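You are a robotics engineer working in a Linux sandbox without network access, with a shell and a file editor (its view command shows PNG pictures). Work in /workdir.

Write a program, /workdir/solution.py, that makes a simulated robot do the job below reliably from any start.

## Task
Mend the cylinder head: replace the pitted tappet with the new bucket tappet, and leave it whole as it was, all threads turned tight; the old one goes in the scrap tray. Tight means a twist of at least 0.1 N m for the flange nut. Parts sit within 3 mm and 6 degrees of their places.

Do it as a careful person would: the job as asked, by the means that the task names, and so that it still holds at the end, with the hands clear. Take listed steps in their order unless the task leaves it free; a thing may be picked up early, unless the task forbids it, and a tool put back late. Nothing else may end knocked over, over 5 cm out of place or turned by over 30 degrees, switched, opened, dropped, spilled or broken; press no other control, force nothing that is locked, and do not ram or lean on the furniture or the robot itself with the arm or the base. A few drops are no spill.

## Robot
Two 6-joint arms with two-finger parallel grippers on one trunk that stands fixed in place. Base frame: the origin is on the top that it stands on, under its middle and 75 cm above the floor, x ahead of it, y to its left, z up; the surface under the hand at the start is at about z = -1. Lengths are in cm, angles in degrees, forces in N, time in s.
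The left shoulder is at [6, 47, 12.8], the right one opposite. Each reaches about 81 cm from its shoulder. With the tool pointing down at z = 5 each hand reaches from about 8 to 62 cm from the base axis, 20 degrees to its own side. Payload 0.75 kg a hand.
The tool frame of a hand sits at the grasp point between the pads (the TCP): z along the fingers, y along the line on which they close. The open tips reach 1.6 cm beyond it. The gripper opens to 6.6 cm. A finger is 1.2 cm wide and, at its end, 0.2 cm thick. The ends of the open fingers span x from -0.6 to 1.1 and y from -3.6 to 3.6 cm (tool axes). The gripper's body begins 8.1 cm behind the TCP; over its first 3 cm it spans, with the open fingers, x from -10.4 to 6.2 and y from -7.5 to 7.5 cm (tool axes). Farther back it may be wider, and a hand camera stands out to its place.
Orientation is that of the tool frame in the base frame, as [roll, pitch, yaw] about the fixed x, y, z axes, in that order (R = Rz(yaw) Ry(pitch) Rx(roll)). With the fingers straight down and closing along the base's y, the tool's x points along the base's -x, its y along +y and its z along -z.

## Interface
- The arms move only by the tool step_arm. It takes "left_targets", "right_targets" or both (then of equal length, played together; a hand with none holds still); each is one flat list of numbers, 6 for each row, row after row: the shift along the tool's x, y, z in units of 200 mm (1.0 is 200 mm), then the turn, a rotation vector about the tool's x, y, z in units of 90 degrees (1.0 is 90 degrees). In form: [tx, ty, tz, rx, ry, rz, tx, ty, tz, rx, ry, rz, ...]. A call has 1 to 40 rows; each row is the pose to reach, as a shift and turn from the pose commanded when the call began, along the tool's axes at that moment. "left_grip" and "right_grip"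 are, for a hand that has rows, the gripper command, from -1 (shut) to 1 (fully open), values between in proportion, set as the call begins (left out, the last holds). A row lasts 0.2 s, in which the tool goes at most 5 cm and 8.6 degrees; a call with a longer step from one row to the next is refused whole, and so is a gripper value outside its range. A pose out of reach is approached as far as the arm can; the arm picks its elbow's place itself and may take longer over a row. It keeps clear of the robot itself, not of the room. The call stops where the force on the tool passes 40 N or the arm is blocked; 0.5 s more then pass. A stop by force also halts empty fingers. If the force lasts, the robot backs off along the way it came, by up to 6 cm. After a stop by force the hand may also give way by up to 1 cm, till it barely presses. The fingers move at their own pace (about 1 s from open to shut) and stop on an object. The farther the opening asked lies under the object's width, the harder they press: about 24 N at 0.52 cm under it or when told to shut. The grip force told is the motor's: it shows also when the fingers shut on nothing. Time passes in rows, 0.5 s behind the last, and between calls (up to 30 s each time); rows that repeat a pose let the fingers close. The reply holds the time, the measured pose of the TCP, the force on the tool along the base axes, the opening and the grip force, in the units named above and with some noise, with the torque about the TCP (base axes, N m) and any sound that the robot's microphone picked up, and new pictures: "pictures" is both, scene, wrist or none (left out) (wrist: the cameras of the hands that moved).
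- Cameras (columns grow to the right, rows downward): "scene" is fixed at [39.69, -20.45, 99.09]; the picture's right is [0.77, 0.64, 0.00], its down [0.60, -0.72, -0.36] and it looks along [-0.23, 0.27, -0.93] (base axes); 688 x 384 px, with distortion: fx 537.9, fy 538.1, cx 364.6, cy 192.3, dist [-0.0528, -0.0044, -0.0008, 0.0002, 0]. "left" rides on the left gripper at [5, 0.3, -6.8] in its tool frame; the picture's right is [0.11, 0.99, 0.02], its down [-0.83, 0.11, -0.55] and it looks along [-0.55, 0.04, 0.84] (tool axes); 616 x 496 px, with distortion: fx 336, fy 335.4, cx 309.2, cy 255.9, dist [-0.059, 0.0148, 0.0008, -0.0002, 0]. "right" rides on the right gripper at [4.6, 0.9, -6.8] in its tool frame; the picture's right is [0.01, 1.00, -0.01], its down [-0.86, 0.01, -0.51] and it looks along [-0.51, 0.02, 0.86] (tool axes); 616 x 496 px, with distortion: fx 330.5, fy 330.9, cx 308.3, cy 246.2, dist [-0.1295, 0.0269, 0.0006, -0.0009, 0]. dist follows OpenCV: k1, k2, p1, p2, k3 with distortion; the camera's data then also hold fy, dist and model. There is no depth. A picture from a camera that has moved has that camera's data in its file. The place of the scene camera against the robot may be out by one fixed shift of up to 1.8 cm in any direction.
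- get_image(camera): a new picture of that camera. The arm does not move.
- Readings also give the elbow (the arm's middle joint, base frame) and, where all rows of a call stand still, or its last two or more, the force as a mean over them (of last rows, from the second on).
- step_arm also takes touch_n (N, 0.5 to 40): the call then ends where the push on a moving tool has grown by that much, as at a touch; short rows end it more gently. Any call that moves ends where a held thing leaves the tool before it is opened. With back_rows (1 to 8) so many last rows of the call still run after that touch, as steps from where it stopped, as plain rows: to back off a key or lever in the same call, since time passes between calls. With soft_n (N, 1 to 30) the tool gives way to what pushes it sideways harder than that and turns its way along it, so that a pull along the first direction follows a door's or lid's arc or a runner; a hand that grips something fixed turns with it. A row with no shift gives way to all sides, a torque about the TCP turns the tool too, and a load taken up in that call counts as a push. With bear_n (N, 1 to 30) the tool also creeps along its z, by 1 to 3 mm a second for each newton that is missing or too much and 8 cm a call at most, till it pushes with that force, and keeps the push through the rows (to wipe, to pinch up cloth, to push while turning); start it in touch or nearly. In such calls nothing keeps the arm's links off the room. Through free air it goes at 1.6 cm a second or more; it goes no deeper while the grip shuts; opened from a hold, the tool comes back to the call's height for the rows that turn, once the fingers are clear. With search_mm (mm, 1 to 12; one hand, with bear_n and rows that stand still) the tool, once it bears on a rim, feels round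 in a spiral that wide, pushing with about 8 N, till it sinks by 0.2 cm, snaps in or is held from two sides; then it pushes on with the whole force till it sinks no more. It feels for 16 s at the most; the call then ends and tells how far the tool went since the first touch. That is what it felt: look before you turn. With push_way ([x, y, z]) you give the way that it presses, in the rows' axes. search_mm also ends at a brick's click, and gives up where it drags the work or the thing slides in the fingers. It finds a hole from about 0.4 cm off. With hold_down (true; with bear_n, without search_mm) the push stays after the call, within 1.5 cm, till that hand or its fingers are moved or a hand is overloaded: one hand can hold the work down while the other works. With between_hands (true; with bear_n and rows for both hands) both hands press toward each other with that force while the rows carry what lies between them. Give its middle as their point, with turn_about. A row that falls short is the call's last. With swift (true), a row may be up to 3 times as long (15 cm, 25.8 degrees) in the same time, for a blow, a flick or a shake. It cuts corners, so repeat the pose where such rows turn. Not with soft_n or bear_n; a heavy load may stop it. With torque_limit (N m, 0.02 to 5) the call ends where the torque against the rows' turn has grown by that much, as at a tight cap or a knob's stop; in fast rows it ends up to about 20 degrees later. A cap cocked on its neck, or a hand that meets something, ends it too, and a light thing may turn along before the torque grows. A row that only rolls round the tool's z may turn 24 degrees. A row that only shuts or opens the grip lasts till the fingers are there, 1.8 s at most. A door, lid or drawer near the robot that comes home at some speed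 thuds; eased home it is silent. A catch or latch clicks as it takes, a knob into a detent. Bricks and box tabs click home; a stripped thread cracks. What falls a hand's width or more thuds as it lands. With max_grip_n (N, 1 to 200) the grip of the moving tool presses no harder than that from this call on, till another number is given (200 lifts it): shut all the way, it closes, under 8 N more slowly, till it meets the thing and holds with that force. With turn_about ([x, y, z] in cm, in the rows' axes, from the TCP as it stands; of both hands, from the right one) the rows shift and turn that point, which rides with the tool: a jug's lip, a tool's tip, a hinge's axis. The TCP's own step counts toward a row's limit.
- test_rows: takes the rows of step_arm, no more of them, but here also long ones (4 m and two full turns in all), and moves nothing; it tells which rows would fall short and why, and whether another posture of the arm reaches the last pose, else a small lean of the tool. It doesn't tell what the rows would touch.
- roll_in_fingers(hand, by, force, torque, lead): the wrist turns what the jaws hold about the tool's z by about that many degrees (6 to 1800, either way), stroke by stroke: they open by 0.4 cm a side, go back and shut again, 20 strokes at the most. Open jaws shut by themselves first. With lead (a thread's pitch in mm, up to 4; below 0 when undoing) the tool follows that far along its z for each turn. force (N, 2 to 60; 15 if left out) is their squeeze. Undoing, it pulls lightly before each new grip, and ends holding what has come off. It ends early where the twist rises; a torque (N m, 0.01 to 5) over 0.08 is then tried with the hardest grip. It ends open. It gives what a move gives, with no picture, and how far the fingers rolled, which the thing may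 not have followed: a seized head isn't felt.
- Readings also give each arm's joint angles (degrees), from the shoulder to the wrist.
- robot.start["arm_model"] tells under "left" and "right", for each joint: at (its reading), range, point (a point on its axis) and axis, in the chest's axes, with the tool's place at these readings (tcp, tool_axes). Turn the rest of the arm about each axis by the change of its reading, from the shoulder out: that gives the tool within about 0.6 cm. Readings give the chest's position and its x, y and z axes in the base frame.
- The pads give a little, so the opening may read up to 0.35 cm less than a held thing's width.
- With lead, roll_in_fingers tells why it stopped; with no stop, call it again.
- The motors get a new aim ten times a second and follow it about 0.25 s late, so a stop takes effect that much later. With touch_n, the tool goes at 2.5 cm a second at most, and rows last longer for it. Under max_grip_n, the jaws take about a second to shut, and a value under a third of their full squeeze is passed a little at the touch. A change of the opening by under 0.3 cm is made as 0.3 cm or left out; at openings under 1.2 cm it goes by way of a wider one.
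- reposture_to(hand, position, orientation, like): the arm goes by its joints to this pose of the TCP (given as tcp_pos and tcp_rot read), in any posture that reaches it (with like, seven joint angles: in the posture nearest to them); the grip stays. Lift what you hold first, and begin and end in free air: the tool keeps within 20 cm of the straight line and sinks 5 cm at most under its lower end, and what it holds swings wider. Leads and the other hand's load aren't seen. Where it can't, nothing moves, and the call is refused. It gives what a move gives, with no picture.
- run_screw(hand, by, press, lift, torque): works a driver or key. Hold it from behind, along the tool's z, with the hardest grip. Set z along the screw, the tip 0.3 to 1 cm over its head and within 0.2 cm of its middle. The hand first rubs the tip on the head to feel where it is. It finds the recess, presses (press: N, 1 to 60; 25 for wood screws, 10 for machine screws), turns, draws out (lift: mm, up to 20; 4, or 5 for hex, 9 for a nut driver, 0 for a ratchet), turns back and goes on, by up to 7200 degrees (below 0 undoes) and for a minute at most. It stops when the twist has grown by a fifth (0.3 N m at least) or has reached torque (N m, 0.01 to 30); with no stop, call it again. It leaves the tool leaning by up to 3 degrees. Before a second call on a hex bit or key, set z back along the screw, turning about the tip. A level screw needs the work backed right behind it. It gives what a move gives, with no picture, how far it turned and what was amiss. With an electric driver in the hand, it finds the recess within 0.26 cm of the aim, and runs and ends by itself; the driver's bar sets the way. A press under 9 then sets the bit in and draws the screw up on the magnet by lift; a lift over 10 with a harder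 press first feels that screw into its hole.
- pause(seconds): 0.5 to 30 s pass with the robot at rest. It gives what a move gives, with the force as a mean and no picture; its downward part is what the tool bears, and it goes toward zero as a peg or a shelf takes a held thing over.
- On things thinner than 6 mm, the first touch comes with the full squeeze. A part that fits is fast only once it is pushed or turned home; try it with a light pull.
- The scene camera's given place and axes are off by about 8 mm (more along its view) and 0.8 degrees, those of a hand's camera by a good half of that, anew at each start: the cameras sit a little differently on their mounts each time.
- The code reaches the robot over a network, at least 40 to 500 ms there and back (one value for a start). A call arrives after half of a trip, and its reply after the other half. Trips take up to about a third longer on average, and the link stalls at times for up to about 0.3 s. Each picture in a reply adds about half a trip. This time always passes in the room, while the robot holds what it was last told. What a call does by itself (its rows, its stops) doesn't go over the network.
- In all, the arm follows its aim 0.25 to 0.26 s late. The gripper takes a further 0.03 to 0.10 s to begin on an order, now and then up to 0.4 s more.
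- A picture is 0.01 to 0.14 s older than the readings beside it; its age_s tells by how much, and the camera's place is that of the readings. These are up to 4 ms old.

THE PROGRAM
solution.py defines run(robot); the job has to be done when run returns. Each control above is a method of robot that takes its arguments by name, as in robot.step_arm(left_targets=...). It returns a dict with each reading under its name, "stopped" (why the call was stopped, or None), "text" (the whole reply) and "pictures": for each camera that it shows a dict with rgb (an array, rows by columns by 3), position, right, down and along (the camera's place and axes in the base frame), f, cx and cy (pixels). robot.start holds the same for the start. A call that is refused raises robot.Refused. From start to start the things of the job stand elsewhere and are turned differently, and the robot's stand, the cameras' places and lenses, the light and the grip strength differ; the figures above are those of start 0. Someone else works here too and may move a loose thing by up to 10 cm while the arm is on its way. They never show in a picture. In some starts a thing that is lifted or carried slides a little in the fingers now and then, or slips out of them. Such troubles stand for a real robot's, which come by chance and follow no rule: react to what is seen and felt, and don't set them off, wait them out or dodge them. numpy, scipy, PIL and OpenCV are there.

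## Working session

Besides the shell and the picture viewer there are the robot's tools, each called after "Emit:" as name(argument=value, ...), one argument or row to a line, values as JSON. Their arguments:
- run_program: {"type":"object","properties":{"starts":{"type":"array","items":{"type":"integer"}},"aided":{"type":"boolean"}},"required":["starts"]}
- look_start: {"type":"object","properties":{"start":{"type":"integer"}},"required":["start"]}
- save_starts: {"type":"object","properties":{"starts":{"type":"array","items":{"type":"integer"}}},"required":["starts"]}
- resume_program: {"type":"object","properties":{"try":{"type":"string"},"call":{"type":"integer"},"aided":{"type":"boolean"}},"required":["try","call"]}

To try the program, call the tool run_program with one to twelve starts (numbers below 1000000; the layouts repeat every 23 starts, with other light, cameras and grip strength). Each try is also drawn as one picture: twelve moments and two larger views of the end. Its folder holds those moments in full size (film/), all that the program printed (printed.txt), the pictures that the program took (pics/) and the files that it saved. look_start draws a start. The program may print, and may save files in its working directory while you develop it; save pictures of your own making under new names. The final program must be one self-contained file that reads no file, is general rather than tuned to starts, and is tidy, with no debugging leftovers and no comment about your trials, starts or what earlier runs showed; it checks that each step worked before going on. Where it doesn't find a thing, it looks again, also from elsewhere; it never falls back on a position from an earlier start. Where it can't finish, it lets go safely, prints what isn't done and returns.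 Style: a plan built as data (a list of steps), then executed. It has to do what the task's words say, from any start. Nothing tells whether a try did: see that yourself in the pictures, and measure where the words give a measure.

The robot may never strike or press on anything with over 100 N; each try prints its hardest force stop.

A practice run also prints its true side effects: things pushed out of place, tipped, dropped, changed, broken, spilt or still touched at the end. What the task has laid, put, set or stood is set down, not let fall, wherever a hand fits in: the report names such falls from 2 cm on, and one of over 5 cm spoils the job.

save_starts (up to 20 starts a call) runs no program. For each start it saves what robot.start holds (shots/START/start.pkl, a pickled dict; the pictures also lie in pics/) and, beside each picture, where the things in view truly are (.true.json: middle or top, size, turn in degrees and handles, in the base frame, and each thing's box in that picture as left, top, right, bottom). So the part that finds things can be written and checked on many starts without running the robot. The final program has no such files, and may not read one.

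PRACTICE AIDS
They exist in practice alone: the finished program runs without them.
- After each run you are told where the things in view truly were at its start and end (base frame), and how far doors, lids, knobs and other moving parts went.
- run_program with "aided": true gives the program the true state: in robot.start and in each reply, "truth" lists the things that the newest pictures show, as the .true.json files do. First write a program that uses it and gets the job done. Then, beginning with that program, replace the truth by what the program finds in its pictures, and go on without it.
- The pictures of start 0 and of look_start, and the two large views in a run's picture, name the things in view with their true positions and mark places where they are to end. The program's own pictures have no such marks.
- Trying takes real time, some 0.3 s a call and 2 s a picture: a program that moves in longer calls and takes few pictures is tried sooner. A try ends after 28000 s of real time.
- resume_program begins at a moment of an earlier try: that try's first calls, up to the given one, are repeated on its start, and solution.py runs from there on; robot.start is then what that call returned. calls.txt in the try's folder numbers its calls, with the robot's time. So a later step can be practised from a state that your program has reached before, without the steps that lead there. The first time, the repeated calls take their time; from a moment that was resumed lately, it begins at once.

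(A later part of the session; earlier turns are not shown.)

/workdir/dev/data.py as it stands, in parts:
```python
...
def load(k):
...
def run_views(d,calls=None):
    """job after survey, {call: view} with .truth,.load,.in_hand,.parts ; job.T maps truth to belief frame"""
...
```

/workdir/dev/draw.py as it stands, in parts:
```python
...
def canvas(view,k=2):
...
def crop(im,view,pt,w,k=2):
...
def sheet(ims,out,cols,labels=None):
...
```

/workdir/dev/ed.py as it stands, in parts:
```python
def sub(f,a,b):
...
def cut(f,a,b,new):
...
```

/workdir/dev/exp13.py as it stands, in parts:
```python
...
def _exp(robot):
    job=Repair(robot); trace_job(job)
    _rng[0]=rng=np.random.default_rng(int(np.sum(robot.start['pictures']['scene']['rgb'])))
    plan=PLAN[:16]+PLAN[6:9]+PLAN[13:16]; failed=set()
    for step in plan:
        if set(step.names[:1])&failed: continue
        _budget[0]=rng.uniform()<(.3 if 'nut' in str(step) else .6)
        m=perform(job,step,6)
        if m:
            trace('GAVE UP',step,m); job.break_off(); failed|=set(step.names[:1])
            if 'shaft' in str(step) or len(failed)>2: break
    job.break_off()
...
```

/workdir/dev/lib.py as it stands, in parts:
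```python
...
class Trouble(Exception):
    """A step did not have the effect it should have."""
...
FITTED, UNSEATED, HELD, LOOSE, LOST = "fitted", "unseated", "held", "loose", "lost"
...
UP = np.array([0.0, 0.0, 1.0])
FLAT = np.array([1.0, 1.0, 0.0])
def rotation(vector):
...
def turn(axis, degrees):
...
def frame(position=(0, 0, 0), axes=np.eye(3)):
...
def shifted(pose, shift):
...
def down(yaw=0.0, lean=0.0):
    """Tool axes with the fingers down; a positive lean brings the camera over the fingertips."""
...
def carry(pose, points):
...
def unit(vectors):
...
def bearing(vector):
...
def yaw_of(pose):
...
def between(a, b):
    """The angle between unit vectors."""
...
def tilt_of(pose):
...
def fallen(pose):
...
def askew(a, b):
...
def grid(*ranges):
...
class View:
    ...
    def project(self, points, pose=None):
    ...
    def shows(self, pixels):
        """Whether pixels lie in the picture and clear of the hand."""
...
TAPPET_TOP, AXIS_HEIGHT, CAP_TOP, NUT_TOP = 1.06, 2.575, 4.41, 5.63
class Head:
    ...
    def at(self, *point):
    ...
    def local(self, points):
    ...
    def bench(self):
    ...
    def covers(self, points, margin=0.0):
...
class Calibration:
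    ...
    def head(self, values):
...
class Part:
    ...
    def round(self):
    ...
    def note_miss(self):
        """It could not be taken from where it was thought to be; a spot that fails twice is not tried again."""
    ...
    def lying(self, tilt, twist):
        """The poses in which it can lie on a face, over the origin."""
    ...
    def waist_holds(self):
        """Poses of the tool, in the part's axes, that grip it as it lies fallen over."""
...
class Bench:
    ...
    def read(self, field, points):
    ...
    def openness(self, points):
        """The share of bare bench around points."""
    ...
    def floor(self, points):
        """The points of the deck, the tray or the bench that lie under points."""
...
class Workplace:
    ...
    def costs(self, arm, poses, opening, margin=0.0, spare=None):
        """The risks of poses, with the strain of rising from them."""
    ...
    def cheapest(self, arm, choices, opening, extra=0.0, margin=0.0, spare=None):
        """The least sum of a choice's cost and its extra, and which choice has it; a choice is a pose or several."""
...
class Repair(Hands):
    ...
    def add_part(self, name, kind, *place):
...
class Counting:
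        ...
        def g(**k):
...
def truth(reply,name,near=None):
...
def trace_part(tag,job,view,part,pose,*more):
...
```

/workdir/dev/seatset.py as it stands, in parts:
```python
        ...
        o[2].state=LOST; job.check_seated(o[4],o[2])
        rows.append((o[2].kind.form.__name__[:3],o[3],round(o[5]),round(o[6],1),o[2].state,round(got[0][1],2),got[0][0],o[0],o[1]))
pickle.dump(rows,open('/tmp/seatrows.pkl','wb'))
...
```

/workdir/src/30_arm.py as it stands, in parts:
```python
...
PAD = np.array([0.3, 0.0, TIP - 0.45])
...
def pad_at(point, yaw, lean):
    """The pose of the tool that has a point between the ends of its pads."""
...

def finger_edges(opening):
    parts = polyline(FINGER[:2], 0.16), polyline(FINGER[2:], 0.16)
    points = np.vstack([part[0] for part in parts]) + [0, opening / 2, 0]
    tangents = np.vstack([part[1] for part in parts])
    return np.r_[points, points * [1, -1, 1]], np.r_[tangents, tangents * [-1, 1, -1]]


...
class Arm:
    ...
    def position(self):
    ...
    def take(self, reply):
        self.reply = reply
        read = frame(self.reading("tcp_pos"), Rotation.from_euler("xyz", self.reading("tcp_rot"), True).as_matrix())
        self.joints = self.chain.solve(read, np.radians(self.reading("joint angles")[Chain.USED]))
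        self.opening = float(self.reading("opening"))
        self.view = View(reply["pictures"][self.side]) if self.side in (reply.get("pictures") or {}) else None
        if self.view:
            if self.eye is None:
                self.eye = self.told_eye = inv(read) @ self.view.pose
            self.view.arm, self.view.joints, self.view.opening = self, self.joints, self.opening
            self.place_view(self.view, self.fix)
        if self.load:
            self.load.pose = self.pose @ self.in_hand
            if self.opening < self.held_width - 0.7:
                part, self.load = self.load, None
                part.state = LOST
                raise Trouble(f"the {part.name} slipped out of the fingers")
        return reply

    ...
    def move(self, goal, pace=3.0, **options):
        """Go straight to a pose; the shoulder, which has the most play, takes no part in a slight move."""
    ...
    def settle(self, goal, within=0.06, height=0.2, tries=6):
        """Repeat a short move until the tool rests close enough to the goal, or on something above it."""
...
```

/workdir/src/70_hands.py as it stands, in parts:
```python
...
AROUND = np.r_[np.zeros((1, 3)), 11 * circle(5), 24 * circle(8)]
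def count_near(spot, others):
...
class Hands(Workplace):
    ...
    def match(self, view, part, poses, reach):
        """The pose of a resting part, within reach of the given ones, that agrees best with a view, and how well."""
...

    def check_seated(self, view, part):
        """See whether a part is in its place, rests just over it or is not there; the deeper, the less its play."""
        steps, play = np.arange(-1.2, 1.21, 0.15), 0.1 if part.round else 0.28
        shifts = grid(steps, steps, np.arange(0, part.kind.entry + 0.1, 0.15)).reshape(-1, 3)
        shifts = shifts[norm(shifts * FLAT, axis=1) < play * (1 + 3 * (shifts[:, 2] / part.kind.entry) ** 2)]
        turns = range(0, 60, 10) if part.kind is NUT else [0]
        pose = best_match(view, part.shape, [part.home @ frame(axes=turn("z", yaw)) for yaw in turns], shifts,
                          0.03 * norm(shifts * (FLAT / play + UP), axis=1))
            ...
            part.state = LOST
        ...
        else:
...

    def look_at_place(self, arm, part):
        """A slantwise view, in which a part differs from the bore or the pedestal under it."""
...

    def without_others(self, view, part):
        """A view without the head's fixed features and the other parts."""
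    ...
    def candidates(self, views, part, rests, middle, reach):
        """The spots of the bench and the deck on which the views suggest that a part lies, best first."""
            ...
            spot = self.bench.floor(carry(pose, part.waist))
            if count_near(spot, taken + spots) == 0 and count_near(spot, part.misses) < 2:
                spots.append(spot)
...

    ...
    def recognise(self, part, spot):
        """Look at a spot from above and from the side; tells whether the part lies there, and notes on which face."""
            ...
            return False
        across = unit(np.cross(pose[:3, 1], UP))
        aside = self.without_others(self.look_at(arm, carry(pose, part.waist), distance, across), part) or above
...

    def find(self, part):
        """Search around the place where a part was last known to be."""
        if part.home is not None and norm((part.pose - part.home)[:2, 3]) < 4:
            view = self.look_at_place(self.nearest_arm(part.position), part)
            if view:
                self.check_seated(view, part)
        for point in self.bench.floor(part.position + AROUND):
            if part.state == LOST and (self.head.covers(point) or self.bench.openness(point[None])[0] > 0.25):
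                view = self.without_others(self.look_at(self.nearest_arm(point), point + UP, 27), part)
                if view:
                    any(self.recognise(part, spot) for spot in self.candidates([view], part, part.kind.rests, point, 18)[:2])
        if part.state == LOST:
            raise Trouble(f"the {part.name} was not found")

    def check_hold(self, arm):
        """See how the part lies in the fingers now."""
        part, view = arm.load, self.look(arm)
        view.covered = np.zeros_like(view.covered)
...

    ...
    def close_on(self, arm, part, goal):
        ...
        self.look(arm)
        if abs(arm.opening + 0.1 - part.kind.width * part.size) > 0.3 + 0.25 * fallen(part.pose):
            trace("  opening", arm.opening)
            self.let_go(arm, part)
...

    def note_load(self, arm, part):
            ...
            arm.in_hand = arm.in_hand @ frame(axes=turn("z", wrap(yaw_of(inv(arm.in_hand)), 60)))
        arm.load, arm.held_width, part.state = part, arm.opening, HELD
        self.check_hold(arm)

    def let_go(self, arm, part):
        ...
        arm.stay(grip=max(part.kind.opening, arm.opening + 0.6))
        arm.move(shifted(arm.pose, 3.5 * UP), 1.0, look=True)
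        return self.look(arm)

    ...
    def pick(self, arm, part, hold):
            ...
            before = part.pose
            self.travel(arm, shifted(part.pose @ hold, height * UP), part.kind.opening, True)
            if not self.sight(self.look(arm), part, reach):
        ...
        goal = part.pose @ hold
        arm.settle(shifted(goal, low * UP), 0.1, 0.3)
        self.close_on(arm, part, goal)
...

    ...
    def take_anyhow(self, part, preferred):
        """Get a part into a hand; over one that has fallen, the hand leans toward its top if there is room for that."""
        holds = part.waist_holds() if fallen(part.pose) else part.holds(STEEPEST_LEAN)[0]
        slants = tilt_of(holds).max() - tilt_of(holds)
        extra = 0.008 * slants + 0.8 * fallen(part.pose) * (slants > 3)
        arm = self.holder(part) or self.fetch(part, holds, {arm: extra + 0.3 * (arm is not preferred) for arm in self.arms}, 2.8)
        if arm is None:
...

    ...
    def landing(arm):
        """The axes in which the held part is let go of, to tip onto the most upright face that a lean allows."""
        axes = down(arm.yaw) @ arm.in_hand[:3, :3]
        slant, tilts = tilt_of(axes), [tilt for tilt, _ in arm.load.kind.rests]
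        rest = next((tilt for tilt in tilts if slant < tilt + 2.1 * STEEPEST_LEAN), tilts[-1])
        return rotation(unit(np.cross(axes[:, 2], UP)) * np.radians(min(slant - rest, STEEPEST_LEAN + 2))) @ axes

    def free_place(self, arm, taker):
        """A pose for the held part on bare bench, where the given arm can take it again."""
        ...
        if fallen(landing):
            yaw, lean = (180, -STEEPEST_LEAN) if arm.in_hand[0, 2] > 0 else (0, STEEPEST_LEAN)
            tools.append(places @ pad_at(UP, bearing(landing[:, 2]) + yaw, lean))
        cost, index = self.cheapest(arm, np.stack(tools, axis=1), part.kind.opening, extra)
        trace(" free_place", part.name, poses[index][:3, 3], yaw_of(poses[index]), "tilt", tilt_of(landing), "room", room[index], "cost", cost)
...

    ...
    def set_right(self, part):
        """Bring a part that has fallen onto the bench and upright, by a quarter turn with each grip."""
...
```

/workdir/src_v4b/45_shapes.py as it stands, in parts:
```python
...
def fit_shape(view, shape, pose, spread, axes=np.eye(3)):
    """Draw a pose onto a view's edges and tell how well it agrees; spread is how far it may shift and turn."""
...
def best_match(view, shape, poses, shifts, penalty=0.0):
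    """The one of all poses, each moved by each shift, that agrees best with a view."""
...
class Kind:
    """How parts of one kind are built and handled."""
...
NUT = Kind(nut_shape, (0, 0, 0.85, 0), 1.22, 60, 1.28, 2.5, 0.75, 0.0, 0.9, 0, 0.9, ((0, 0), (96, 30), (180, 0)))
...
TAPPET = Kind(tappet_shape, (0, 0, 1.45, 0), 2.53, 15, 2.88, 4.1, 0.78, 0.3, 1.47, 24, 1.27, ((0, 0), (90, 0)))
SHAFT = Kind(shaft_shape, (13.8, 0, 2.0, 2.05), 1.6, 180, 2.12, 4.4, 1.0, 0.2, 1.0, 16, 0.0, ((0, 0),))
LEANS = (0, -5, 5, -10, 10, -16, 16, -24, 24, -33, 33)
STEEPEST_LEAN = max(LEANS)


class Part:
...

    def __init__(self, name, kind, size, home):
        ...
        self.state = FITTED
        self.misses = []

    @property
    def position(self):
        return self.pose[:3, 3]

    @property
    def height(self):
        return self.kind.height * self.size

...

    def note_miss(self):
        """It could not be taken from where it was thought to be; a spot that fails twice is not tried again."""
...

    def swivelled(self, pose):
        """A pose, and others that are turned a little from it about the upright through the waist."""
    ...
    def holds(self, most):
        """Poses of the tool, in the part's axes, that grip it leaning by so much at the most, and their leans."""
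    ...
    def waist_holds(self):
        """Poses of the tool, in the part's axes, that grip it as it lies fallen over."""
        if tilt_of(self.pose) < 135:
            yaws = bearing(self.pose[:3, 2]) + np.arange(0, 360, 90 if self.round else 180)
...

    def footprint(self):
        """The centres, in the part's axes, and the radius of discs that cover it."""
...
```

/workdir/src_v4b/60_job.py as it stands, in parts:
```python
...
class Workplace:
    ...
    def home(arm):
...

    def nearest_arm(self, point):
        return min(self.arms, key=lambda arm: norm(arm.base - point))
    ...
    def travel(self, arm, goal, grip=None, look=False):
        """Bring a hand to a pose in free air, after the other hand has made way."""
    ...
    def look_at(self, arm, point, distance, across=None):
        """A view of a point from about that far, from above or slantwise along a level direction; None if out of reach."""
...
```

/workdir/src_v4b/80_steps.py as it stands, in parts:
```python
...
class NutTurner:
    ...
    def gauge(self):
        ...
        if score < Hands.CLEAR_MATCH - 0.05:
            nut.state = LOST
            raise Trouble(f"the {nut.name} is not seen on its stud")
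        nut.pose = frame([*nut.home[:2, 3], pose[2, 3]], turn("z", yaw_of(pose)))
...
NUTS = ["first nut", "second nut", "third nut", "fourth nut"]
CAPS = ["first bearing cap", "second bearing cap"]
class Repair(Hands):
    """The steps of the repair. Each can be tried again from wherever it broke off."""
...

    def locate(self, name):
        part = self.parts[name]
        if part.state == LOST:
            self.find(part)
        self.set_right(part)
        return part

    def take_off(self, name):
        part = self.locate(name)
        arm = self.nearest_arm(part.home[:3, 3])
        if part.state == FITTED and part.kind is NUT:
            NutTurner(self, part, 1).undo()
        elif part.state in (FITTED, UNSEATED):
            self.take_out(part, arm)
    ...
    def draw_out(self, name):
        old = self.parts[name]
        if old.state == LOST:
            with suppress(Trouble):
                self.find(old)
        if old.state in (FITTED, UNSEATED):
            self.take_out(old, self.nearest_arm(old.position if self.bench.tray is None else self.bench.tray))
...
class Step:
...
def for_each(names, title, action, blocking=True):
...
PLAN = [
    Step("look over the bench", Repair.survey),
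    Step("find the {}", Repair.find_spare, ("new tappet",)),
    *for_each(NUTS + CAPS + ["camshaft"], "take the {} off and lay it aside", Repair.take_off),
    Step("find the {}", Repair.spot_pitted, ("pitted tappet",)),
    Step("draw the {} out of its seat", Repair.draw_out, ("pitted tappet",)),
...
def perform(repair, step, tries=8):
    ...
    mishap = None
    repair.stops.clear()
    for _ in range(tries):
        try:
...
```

```bash
cd /workdir/dev && cat > e1.py <<'EOF'
from ed import *
# ---- shapes
sub('45_shapes.py','''SHAFT = Kind(shaft_shape, (13.8, 0, 2.0, 2.05), 1.6, 180, 2.12, 4.4, 1.0, 0.2, 1.0, 16, 0.0, ((0, 0),))
LEANS = (0, -5, 5, -10, 10, -16, 16, -24, 24, -33, 33)
STEEPEST_LEAN = max(LEANS)
''','''SHAFT = Kind(shaft_shape, (13.8, 0, 2, 2.05), 1.6, 180, 2.12, 4.4, 1.0, 0.2, 1.0, 16, 0, ((0, 0), (120, 90), (120, -90)))
LEANS = (0, -5, 5, -10, 10, -16, 16, -24, 24, -33, 33)
STEEPEST_LEAN, ROLLING_LEAN = max(LEANS), 42
''')
sub('45_shapes.py','''        self.misses = []
''','''        self.misses, self.last_held = [], None
''')
sub('45_shapes.py','''    def swivelled(self, pose):''','''    def lodgings(self):
        """The poses and the shifts with which it can rest awry on its place: on a bore's mouth, or on its lobes."""
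        if self.kind is SHAFT:
            turns = [turn("x", spin) for spin in range(0, 360, 20)]
            shifts = grid(np.arange(-3, 3.1, 0.2), [0], np.arange(0, 1.3, 0.2))
        else:
            turns = [turn("z", yaw) @ turn("y", tilt) for tilt in range(20, 91, 14) for yaw in range(0, 360, 20)]
            shifts = grid(np.arange(-0.4, 0.5, 0.2), np.arange(-0.4, 0.5, 0.2), [1.0, 1.15])
        return (self.home @ frame(self.waist) @ [frame(axes=axes) for axes in turns] @ frame(-self.waist),
                shifts.reshape(-1, 3) @ self.home[:3, :3].T)

    def swivelled(self, pose):''')
cut('45_shapes.py','''        if tilt_of(self.pose) < 135:''','''    def footprint''','''        if self.kind is SHAFT:
            turns = [down(yaw_of(self.pose) + yaw) @ turn("x", lean)
                     for yaw in (0, 180) for lean in (0, -ROLLING_LEAN, ROLLING_LEAN)]
            return inv(self.pose) @ [frame(self.position, axes) @ frame([0, 0.8 * axes[2, 1], 0.1] - PAD) for axes in turns]
        if tilt_of(self.pose) < 135:
            yaws = bearing(self.pose[:3, 2]) + np.arange(0, 360, 30 if self.round else 180)
        else:
            yaws = yaw_of(self.pose) + np.arange(0, 360, self.kind.period) + 30 * self.round
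        return inv(self.pose) @ [pad_at(carry(self.pose, self.waist), yaw, lean) for lean in LEANS for yaw in yaws]

    def span(self, hold):
        """How wide it is between the fingers of a hold."""
        if self.round and fallen(self.pose):
            return np.ptp(self.shape.points @ hold[:3, 1])
        return self.kind.width * self.size

''')
# ---- arm
sub('30_arm.py','''def finger_edges(opening):''','''def raised(pose, distance):
    """A pose of the tool moved upward along the faces of its pads."""
    return shifted(pose, distance * unit(UP - pose[2, 1] * pose[:3, 1]))


def finger_edges(opening):''')
sub('30_arm.py','''            self.load.pose = self.pose @ self.in_hand
''','''            self.load.pose = self.pose @ self.in_hand
            self.load.last_held = self.load.position
''')
# ---- hands
cut('70_hands.py','''    def check_seated(self, view, part):''','''    def look_at_place''','''    def match_seated(self, view, part):
        """The pose of a part in or straight over its place, and how well it agrees; the deeper, the less its play."""
        steps, play = np.arange(-1.2, 1.21, 0.15), 0.1 if part.round else 0.28
        shifts = grid(steps, steps, np.arange(0, part.kind.entry + 0.1, 0.15)).reshape(-1, 3)
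        shifts = shifts[norm(shifts * FLAT, axis=1) < play * (1 + 3 * (shifts[:, 2] / part.kind.entry) ** 2)]
        turns = range(0, 60, 10) if part.kind is NUT else [0]
        pose = best_match(view, part.shape, [part.home @ frame(axes=turn("z", yaw)) for yaw in turns], shifts,
                          0.03 * norm(shifts * (FLAT / play + UP), axis=1))
        return fit_shape(view, part.shape, pose, [0.05, 0.05, 0.3, 2, 1, 2], self.head.axes)

    @staticmethod
    def match_lodged(view, part):
        """The pose of a tappet or the camshaft that rests awry on its place, and how well it agrees."""
        if part.kind not in (TAPPET, SHAFT):
            return None, 0.0
        pose, score = fit_shape(view, part.shape, best_match(view, part.shape, *part.lodgings()), [0.05] * 3 + [10] * 3)
        return pose, score * (tilt_of(pose) > 14 or part.kind is SHAFT and norm((pose - part.home)[:3, 3]) > 0.6)

    def check_seated(self, view, part):
        """See whether a part is in its place, rests just over it, is lodged on it or is not there."""
        pose, score = self.match_seated(view, part)
        lodged, rival = self.match_lodged(view, part)
        trace_part("  seated", self, view, part, pose, "score", score, "lodged", rival)
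        if rival > max(score + 0.04, self.CLEAR_MATCH):
            part.pose, part.state = lodged, LOOSE
        elif score < self.CLEAR_MATCH - 0.05 or pose[2, 3] < part.home[2, 3] - 0.3:
            part.state = LOST
        elif part.kind is NUT or norm((pose - part.home)[:3, 3]) < 0.3 and askew(pose, part.home) < 6:
            part.pose, part.state = part.home, FITTED
        else:
            part.pose, part.state = pose, UNSEATED

''')
sub('70_hands.py','''        across = unit(np.cross(pose[:3, 1], UP))''','''        across = unit(np.cross(pose[:3, 0 if part.kind is SHAFT else 1], UP))''')
cut('70_hands.py','''    def find(self, part):''','''    def check_hold''','''    def find(self, part):
        """Look for a lost part in its place if it fell near that, then around where it was; tells whether it is found."""
        origin = part.position if part.last_held is None else part.last_held
        if part.state == LOST and part.home is not None and count_near(part.home[:3, 3], part.misses) < 3:
            if norm(origin[:2] - part.home[:2, 3]) < 12 and origin[2] > self.head.position[2]:
                view = self.look_at_place(self.nearest_arm(origin), part)
                if view:
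                    self.check_seated(view, part)
        elsewhere = [part.position] * int(norm((part.position - origin)[:2]) > 6)
        for point in self.bench.floor(np.array([*elsewhere, *(origin + AROUND)])):
            if part.state == LOST and (self.head.covers(point) or self.bench.openness(point[None])[0] > 0.25):
                view = self.without_others(self.look_at(self.nearest_arm(point), point + UP, 27), part)
                if view:
                    any(self.recognise(part, spot) for spot in self.candidates([view], part, part.kind.rests, point, 18)[:2])
        return part.state != LOST

''')
sub('70_hands.py','''        if abs(arm.opening + 0.1 - part.kind.width * part.size) > 0.3 + 0.25 * fallen(part.pose):
''','''        widths = sorted([part.kind.width * part.size, part.span(inv(part.pose) @ goal)])
        slack = 0.3 + 0.25 * fallen(part.pose)
        if not widths[0] - slack < arm.opening + 0.1 < widths[1] + slack:
''')
sub('70_hands.py','''        arm.load, arm.held_width, part.state = part, arm.opening, HELD''','''        arm.load, arm.held_width, part.state = part, min(arm.opening, part.kind.width * part.size), HELD''')
sub('70_hands.py','''        arm.move(shifted(arm.pose, 3.5 * UP), 1.0, look=True)''','''        arm.move(raised(arm.pose, 3.5), 1.0, look=True)''')
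sub('70_hands.py','''            self.travel(arm, shifted(part.pose @ hold, height * UP), part.kind.opening, True)''','''            self.travel(arm, raised(part.pose @ hold, height), max(part.kind.opening, part.span(hold) + 0.8), True)''')
sub('70_hands.py','''        arm.settle(shifted(goal, low * UP), 0.1, 0.3)''','''        arm.settle(raised(goal, low), 0.1, 0.3)''')
sub('70_hands.py','''        extra = 0.008 * slants + 0.8 * fallen(part.pose) * (slants > 3)
''','''        skew = np.maximum(0, [part.span(hold) - part.kind.width * part.size - 0.4 for hold in holds])
        extra = 0.008 * slants + 0.8 * fallen(part.pose) * (slants > 3) + skew
''')
cut('70_hands.py','''        rest = next((tilt for tilt in tilts''','''    def free_place''','''        lean = ROLLING_LEAN if arm.load.kind is SHAFT else STEEPEST_LEAN
        rest = next((tilt for tilt in tilts if slant < tilt + 2.1 * lean), tilts[-1])
        return rotation(unit(np.cross(axes[:, 2], UP)) * np.radians(min(slant - rest, lean + 2))) @ axes

''')
# ---- steps
cut('80_steps.py','''    def locate(self, name):''','''        arm = self.nearest_arm(part.home[:3, 3])
        if part.state == FITTED and''','''    def locate(self, name):
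        part = self.parts[name]
        if not self.find(part):
            raise Trouble(f"the {name} was not found")
        self.set_right(part)
        return part

    def take_off(self, name):
        """A nut or a cap that has gone missing is left until the camshaft, which may hide it, is out of the way."""
        if self.parts[name].kind is not SHAFT and self.parts["camshaft"].state == FITTED and not self.find(self.parts[name]):
            return
        part = self.locate(name)
''')
sub('80_steps.py','''        if old.state == LOST:
            with suppress(Trouble):
                self.find(old)
        if old.state in (FITTED, UNSEATED):''','''        if self.find(old) and old.state in (FITTED, UNSEATED):''')
sub('80_steps.py','''            if old.state == LOST:
                self.find(old)
            self.draw_out(name)''','''            if not self.find(old):
                raise Trouble(f"the {name} was not found")
            self.draw_out(name)''')
sub('80_steps.py','''    Step("find the {}", Repair.spot_pitted''','''    *for_each(NUTS + CAPS, "see that the {} lies aside", Repair.take_off, blocking=False),
    Step("find the {}", Repair.spot_pitted''')
sub('80_steps.py','''    repair.stops.clear()
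''','''    repair.start_afresh()
''')
sub('60_job.py','''    def nearest_arm(self, point):''','''    def start_afresh(self):
        """Forget where hands were stopped and grips missed; what was in the way may be gone by now."""
        self.stops.clear()
        for part in self.parts.values():
            part.misses.clear()

    def nearest_arm(self, point):''')
EOF
python3 e1.py; cd ..; sh dev/build.sh; cd dev; sed -i 's/m\[1\]))$/m[1],m[3]))/; s/got\[0\]\[0\],o\[0\]/round(got[0][2],2),got[0][0],o[0]/; s/ or r\[0\]==.tap.)/)/' seatset.py; time python3 seatset.py
```

```text
nut False 72 Counter({'lost': 72}) [0.12 0.17 0.23 0.29 0.4 ]
cap True 72 Counter({'fitted': 72}) [0.55 0.57 0.62 0.67 0.71]
cap False 72 Counter({'lost': 69, 'fitted': 2, 'unseated': 1}) [0.18 0.25 0.33 0.44 0.57]
tap True 70 Counter({'fitted': 59, 'unseated': 7, 'lost': 4}) [0.33 0.48 0.78 0.87 0.93]
tap False 17 Counter({'loose': 10, 'lost': 4, 'fitted': 3}) [0.2  0.23 0.51 0.65 0.82]
sha True 72 Counter({'fitted': 70, 'lost': 2}) [0.43 0.51 0.61 0.68 0.71]
sha False 61 Counter({'lost': 61}) [0.13 0.14 0.17 0.21 0.31]
cap False 4 0.1 fitted 0.48 0.0 [-0.06 -0.12 -0.14] 025_start23 311
cap False 6 0.0 fitted 0.48 0.0 [-0.02  0.11  0.08] 026_start42 373
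cap False 78 0.0 unseated 0.57 0.0 [ 0.04  0.17 -0.06] 026_start35 321
sha True 34 0.1 lost 0.43 0.0 [ 0.05 -0.    0.  ] 025_start27 412
sha True 34 0.1 lost 0.43 0.0 [ 0.04  0.   -0.01] 025_start27 423
tap False 16 0.0 fitted 0.65 0.46 [ 0.18 -0.04 -0.19] 025_start23 333
tap False 18 0.3 fitted 0.82 0.63 [0.17 0.22 0.01] 026_start36 336
tap False 19 0.0 fitted 0.61 0.5 [-0.23 -0.02 -0.12] 026_start42 360
tap False 22 0.0 loose 0.62 0.69 [ 0.11  0.03 -0.35] 025_start26 307
tap False 22 0.0 loose 0.59 0.69 [ 0.06  0.05 -0.57] 025_start28 305
tap False 23 0.0 loose 0.51 0.66 [ 0.06 -0.   -0.46] 026_start45 301
tap False 24 0.0 loose 0.51 0.67 [ 0.03  0.   -0.45] 026_start37 290
tap False 25 0.0 loose 0.61 0.66 [-0.    0.02 -0.57] 026_start44 347
tap False 26 0.1 loose 0.52 0.63 [-0.15 -0.05 -0.47] 026_start38 292
tap False 27 0.0 loose 0.23 0.6 [ 0.05 -0.03 -0.04] 026_start40 402
tap False 28 0.0 loose 0.22 0.63 [ 0.08 -0.04 -0.01] 026_start40 349
tap False 29 0.1 loose 0.27 0.54 [ 0.06 -0.04 -0.17] 026_start32 380
tap False 30 0.0 loose 0.2 0.52 [ 0.01 -0.01 -0.28] 026_start32 339
tap True 51 0.0 lost 0.33 0.32 [-0.08  0.04  0.3 ] 025_start27 342
tap True 57 0.1 lost 0.33 0.3 [-0.13  0.17  1.54] 026_start39 363
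tap True 59 0.0 lost 0.43 0.32 [-0.03 -0.06  0.01] 025_start23 339
tap True 59 0.1 unseated 0.47 0.29 [0.08 0.09 1.6 ] 025_start27 349
tap True 60 0.0 unseated 0.47 0.41 [-0.09  0.11  1.49] 026_start44 352
tap True 61 0.1 lost 0.39 0.31 [-0.3   0.06  1.45] 026_start38 276
tap True 64 0.0 unseated 0.52 0.38 [-0.02 -0.3   1.61] 026_start39 389
tap True 65 0.0 unseated 0.48 0.37 [-0.04 -0.22  1.47] 025_start26 293
tap True 71 0.0 unseated 0.58 0.43 [-0.02 -0.22  1.11] 026_start44 334
tap True 71 0.0 unseated 0.56 0.38 [-0.03 -0.21  1.01] 025_start28 311
tap True 71 0.0 unseated 0.56 0.37 [-0.03 -0.2   1.01] 025_start28 291
real	1m41.983s
user	1m39.784s
sys	0m2.073s
```

```bash
cd /workdir/dev && cat > empty.py <<'EOF'
from data import *
ims=[];lab=[]
for d in sorted(glob.glob('/workdir/runs/027_start*'))+['/workdir/runs/026_start32']:
    d=d.split('/')[-1]
    job,V=run_views(d,lambda c,l,p:'pitted tappet' in p and p['pitted tappet'][1] in (LOOSE,LOST,FITTED) and p['new tappet'][1] in(LOOSE,LOST) and p['camshaft'][1]==LOOSE); h=job.head; seat=None; n=0
    for c,v in V.items():
        if seat is None: seat=h.local(v.parts['pitted tappet'][0][:3,3])[0]
        v.head=h; p=job.add_part('t',TAPPET,seat,0,TAPPET_TOP); w=v.pose[:3,3]-p.position
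        if job.T is None or v.shows(v.project(carry(p.home,p.shape.points))).mean()<.9 or norm(w)>24: continue
        if any('tappet' in t['name'] and norm(h.local(carry(job.T,t['centre']))-[seat,0,0])<2 for t in v.truth): continue
        got=[]; lib.trace_part=lambda tag,j,v,p,pose,*m:got.append((m[1],m[3])); job.check_seated(v,p); n+=1
        if n>5: break
        print(d,c,round(between(unit(w),UP)),round(abs(unit(w)@h.axes[:,1]),1),round(norm(w)),p.state,np.round(got[0],2))
        ims.append(crop(canvas(v,1),v,h.at(seat,0,0),80,1)); lab.append(f'{d[-2:]}:{c} {p.state}')
sheet(ims,'/workdir/view/a.png',7,lab)
EOF
python3 empty.py
```

```text
027_start55 378 88 0.7 23 lost [0.37 0.42]
027_start55 380 34 0.5 20 lost [0.16 0.39]
027_start55 381 36 0.5 21 lost [0.21 0.32]
027_start55 382 35 0.5 20 lost [0.19 0.46]
027_start55 383 36 0.5 22 lost [0.1  0.39]
027_start56 664 18 0.2 15 unseated [0.85 0.84]
027_start56 666 28 0.3 10 unseated [0.72 0.54]
027_start56 701 41 0.7 14 loose [0.31 0.7 ]
027_start56 703 8 0.0 15 loose [0.36 0.75]
027_start56 706 81 1.0 17 loose [0.38 0.69]
026_start32 313 20 0.0 14 lost [0.61 0.52]
026_start32 318 28 0.0 12 lost [0.2  0.41]
026_start32 319 39 0.0 10 lost [0.09 0.27]
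026_start32 330 35 0.0 12 lost [0.13 0.46]
026_start32 331 19 0.0 15 fitted [0.63 0.56]
```

View /workdir/view/a.png

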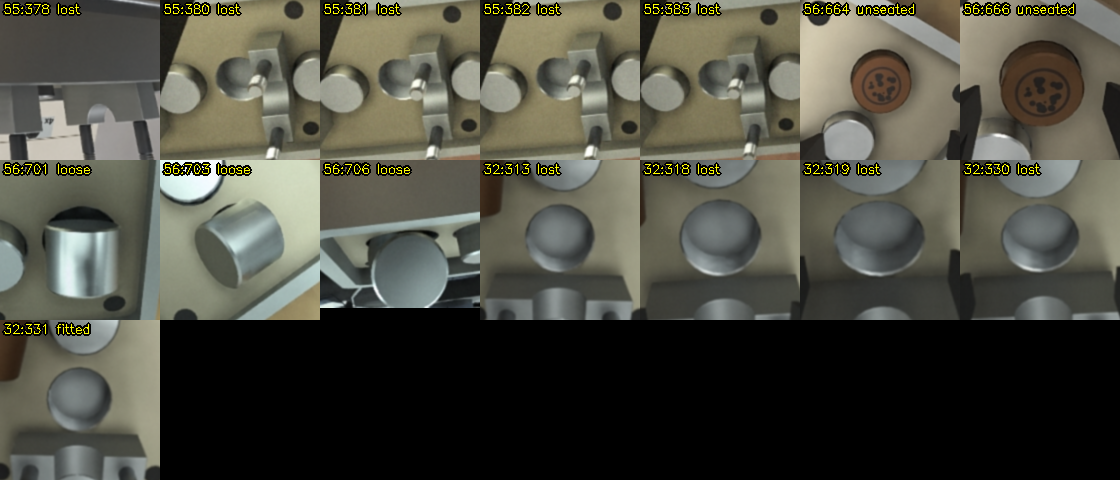

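```bash
cd /workdir/dev && cat > e1.py <<'EOF'
from ed import *
sub('70_hands.py','''        if rival > max(score + 0.04, self.CLEAR_MATCH):''','''        if rival > max(score, self.CLEAR_MATCH) + 0.04:''')
sub('70_hands.py','''part.misses) < 3:''','''part.misses) < 2:''')
sub('80_steps.py','''            nut.state = LOST
            raise Trouble(f"the {nut.name} is not seen''','''            nut.note_miss()
            raise Trouble(f"the {nut.name} is not seen''')
s=open('exp13.py').read()
s=s.replace("plan=PLAN[:16]+PLAN[6:9]+PLAN[13:16]","T=[Step('take the {} out',Repair.take_off,('new tappet',)),PLAN[18]]; plan=PLAN[:19]+T+[PLAN[19],PLAN[8]]+PLAN[19:22]")
s=s.replace("(.3 if 'nut' in str(step) else .6)","(.25 if 'nut' in str(step) else .35 if 'cap' in str(step) else .8 if 'shaft' in str(step) else .6)*('see that' not in str(step))")
open('exp13.py','w').write(s)
EOF
python3 e1.py; cd ..; sh dev/build.sh; cd dev; cat > t13.py <<'EOF'
from data import *
import time
lib.trace=lambda *a:print(*[round(float(x),2) if isinstance(x,(float,np.floating)) else x for x in a])
for st,c0 in((46,317),(55,613),(51,778)):
    job,V=run_views(f'027_start{st}',lambda c,l,p:c0<c<=c0+5); h=job.head; b=job.bench
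    b.occupied=ndimage.binary_dilation(ndimage.binary_erosion(b.votes < 0, np.ones((5, 5))), np.ones((3, 3)))
    part=job.parts['camshaft']; part.last_held=None
    for n,(p,s) in list(V.values())[0].parts.items():
        if n in job.parts: job.parts[n].pose,job.parts[n].state=p,s
    for c,v in V.items():
        v.head=h; v.arm.reply=v.reply; t=truth(v.reply,'camshaft')
        if not t: continue
        cen=carry(job.T,t[0][0]); spot=b.floor(cen+1.585*turn('z',t[0][1]+yaw_of(job.T))[:,0]); t0=time.time()
        if norm(v.pose[:3,3]-spot)>32: continue
        G=[job.match(v,part,frame(spot)@poses,1.5) for rest in part.kind.rests for poses in np.array_split(part.lying(*rest),2)]
        print(st,c,t,[(round(tilt_of(p)),round(bearing(p[:3,0])),round(s,2)) for p,s in G],round(time.time()-t0))
    part.pose=max(G,key=lambda g:g[1])[0]; part.state=LOOSE
    H=part.waist_holds(); arm=job.nearest_arm(part.position)
    print(tilt_of(H),job.costs(arm,part.pose@H,4.4,spare=part))
    arm.load=part; arm.in_hand=inv(H[tilt_of(H).argmax()]); arm.in_hand[1,3]=0; part.state=HELD; p=job.free_place(arm,arm); print(tilt_of(p@inv(arm.in_hand)))
EOF
python3 t13.py
```

```text
46 319 [([26.7, -6.6, 0.6], 92.0, 124)] [(3, 88, 0.45), (11, 89, 0.47), (115, 89, 0.47), (129, -91, 0.44), (109, -91, 0.41), (127, 89, 0.51)] 7
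46 320 [([26.7, -6.6, 0.6], 92.0, 124)] [(3, -91, 0.45), (1, 89, 0.51), (107, 91, 0.52), (126, -89, 0.53), (110, -88, 0.45), (126, 91, 0.6)] 7
46 321 [([26.7, -6.6, 0.6], 92.0, 124)] [(6, -88, 0.44), (1, 91, 0.53), (126, 91, 0.51), (123, -89, 0.55), (126, -89, 0.47), (123, 91, 0.62)] 6
46 322 [([26.7, -6.6, 0.6], 92.0, 124)] [(2, -90, 0.37), (8, 91, 0.5), (119, 91, 0.5), (125, -89, 0.51), (117, -89, 0.42), (125, 91, 0.58)] 7
[55.09 97.08 13.14 55.09 13.14 97.08] [ 0.06 26.23  1.09  0.    1.11 25.77]
 free_place camshaft [ 32.   -27.     0.63] -90.04 tilt 38.92 room 1.18 cost 0.66
136.00000000004437
55 614 [([29.1, 0.1, 1.4], -106.0, 126)] [(6, 127, 0.05), (1, -51, 0.04), (112, -48, 0.03), (121, 130, 0.04), (117, 131, 0.04), (119, -50, 0.04)] 7
55 616 [([28.9, -3.8, 1.4], -106.0, 126)] [(2, -106, 0.5), (3, 74, 0.48), (125, -106, 0.6), (126, 74, 0.5), (125, 74, 0.59), (126, -106, 0.52)] 7
[55.09 13.43 97.01 55.09 97.01 13.43] [ 0.15  1.16 38.67  0.93 41.44  1.13]
 free_place camshaft [ 40.   -45.     1.65] -168.87 tilt 38.99 room 3.34 cost 0.17
136.00000000004434
51 779 [([15.6, -2.5, 11.2], -87.0, 124)] [(8, 99, 0.32), (5, -83, 0.29), (112, -79, 0.35), (111, 95, 0.34), (114, 100, 0.35), (110, -86, 0.34)] 7
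51 780 [([15.6, -2.5, 11.2], -87.0, 124)] [(1, 95, 0.32), (1, -86, 0.32), (120, -86, 0.34), (121, 94, 0.36), (120, 94, 0.34), (121, -86, 0.35)] 7
[ 58.51  16.51 100.51  58.51 100.51  16.51] [0.49 1.1  0.41 0.   0.5  0.4 ]
 free_place camshaft [ 40.   -45.     1.77] 177.9 tilt 35.49 room 3.54 cost 0.16
136.00000000004476
```

```bash
cd /workdir/dev && cat > e1.py <<'EOF'
from ed import *
cut('70_hands.py','''            yaw, lean = (180, -STEEPEST_LEAN) if''','''        cost, index = self.cheapest(arm, np.stack''','''            toward_top = rotation(unit(np.cross(UP, landing[:, 2])) * np.radians(part.steepest))
            tools.append(places @ frame(2 * UP, toward_top @ down(yaw_of(landing @ arm.in_hand[:3, :3].T))))
''')
cut('70_hands.py','''        axes = down(arm.yaw) @ arm.in_hand[:3, :3]''','''        rest = next(''','''        axes, lean = down(arm.yaw) @ arm.in_hand[:3, :3], arm.load.steepest
        slant, tilts = tilt_of(axes), [tilt for tilt, _ in arm.load.kind.rests]
''')
sub('70_hands.py','part.holds(STEEPEST_LEAN)[0]','part.holds(part.steepest)[0]')
sub('45_shapes.py','''STEEPEST_LEAN, ROLLING_LEAN = max(LEANS), 42
''','')
sub('45_shapes.py','(0, -ROLLING_LEAN, ROLLING_LEAN)','(0, -self.steepest, self.steepest)')
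sub('45_shapes.py','''    def note_miss(self):''','''    @property
    def steepest(self):
        """How far a hand leans to set it upright; the camshaft has to be rolled over the nose of a lobe."""
        return 42 if self.kind is SHAFT else max(LEANS)

    def note_miss(self):''')
EOF
python3 e1.py; cd ..; grep -n "STEEPEST\|ROLLING" src/*; sh dev/build.sh dev/exp13.py
```

```text
(no output)
```

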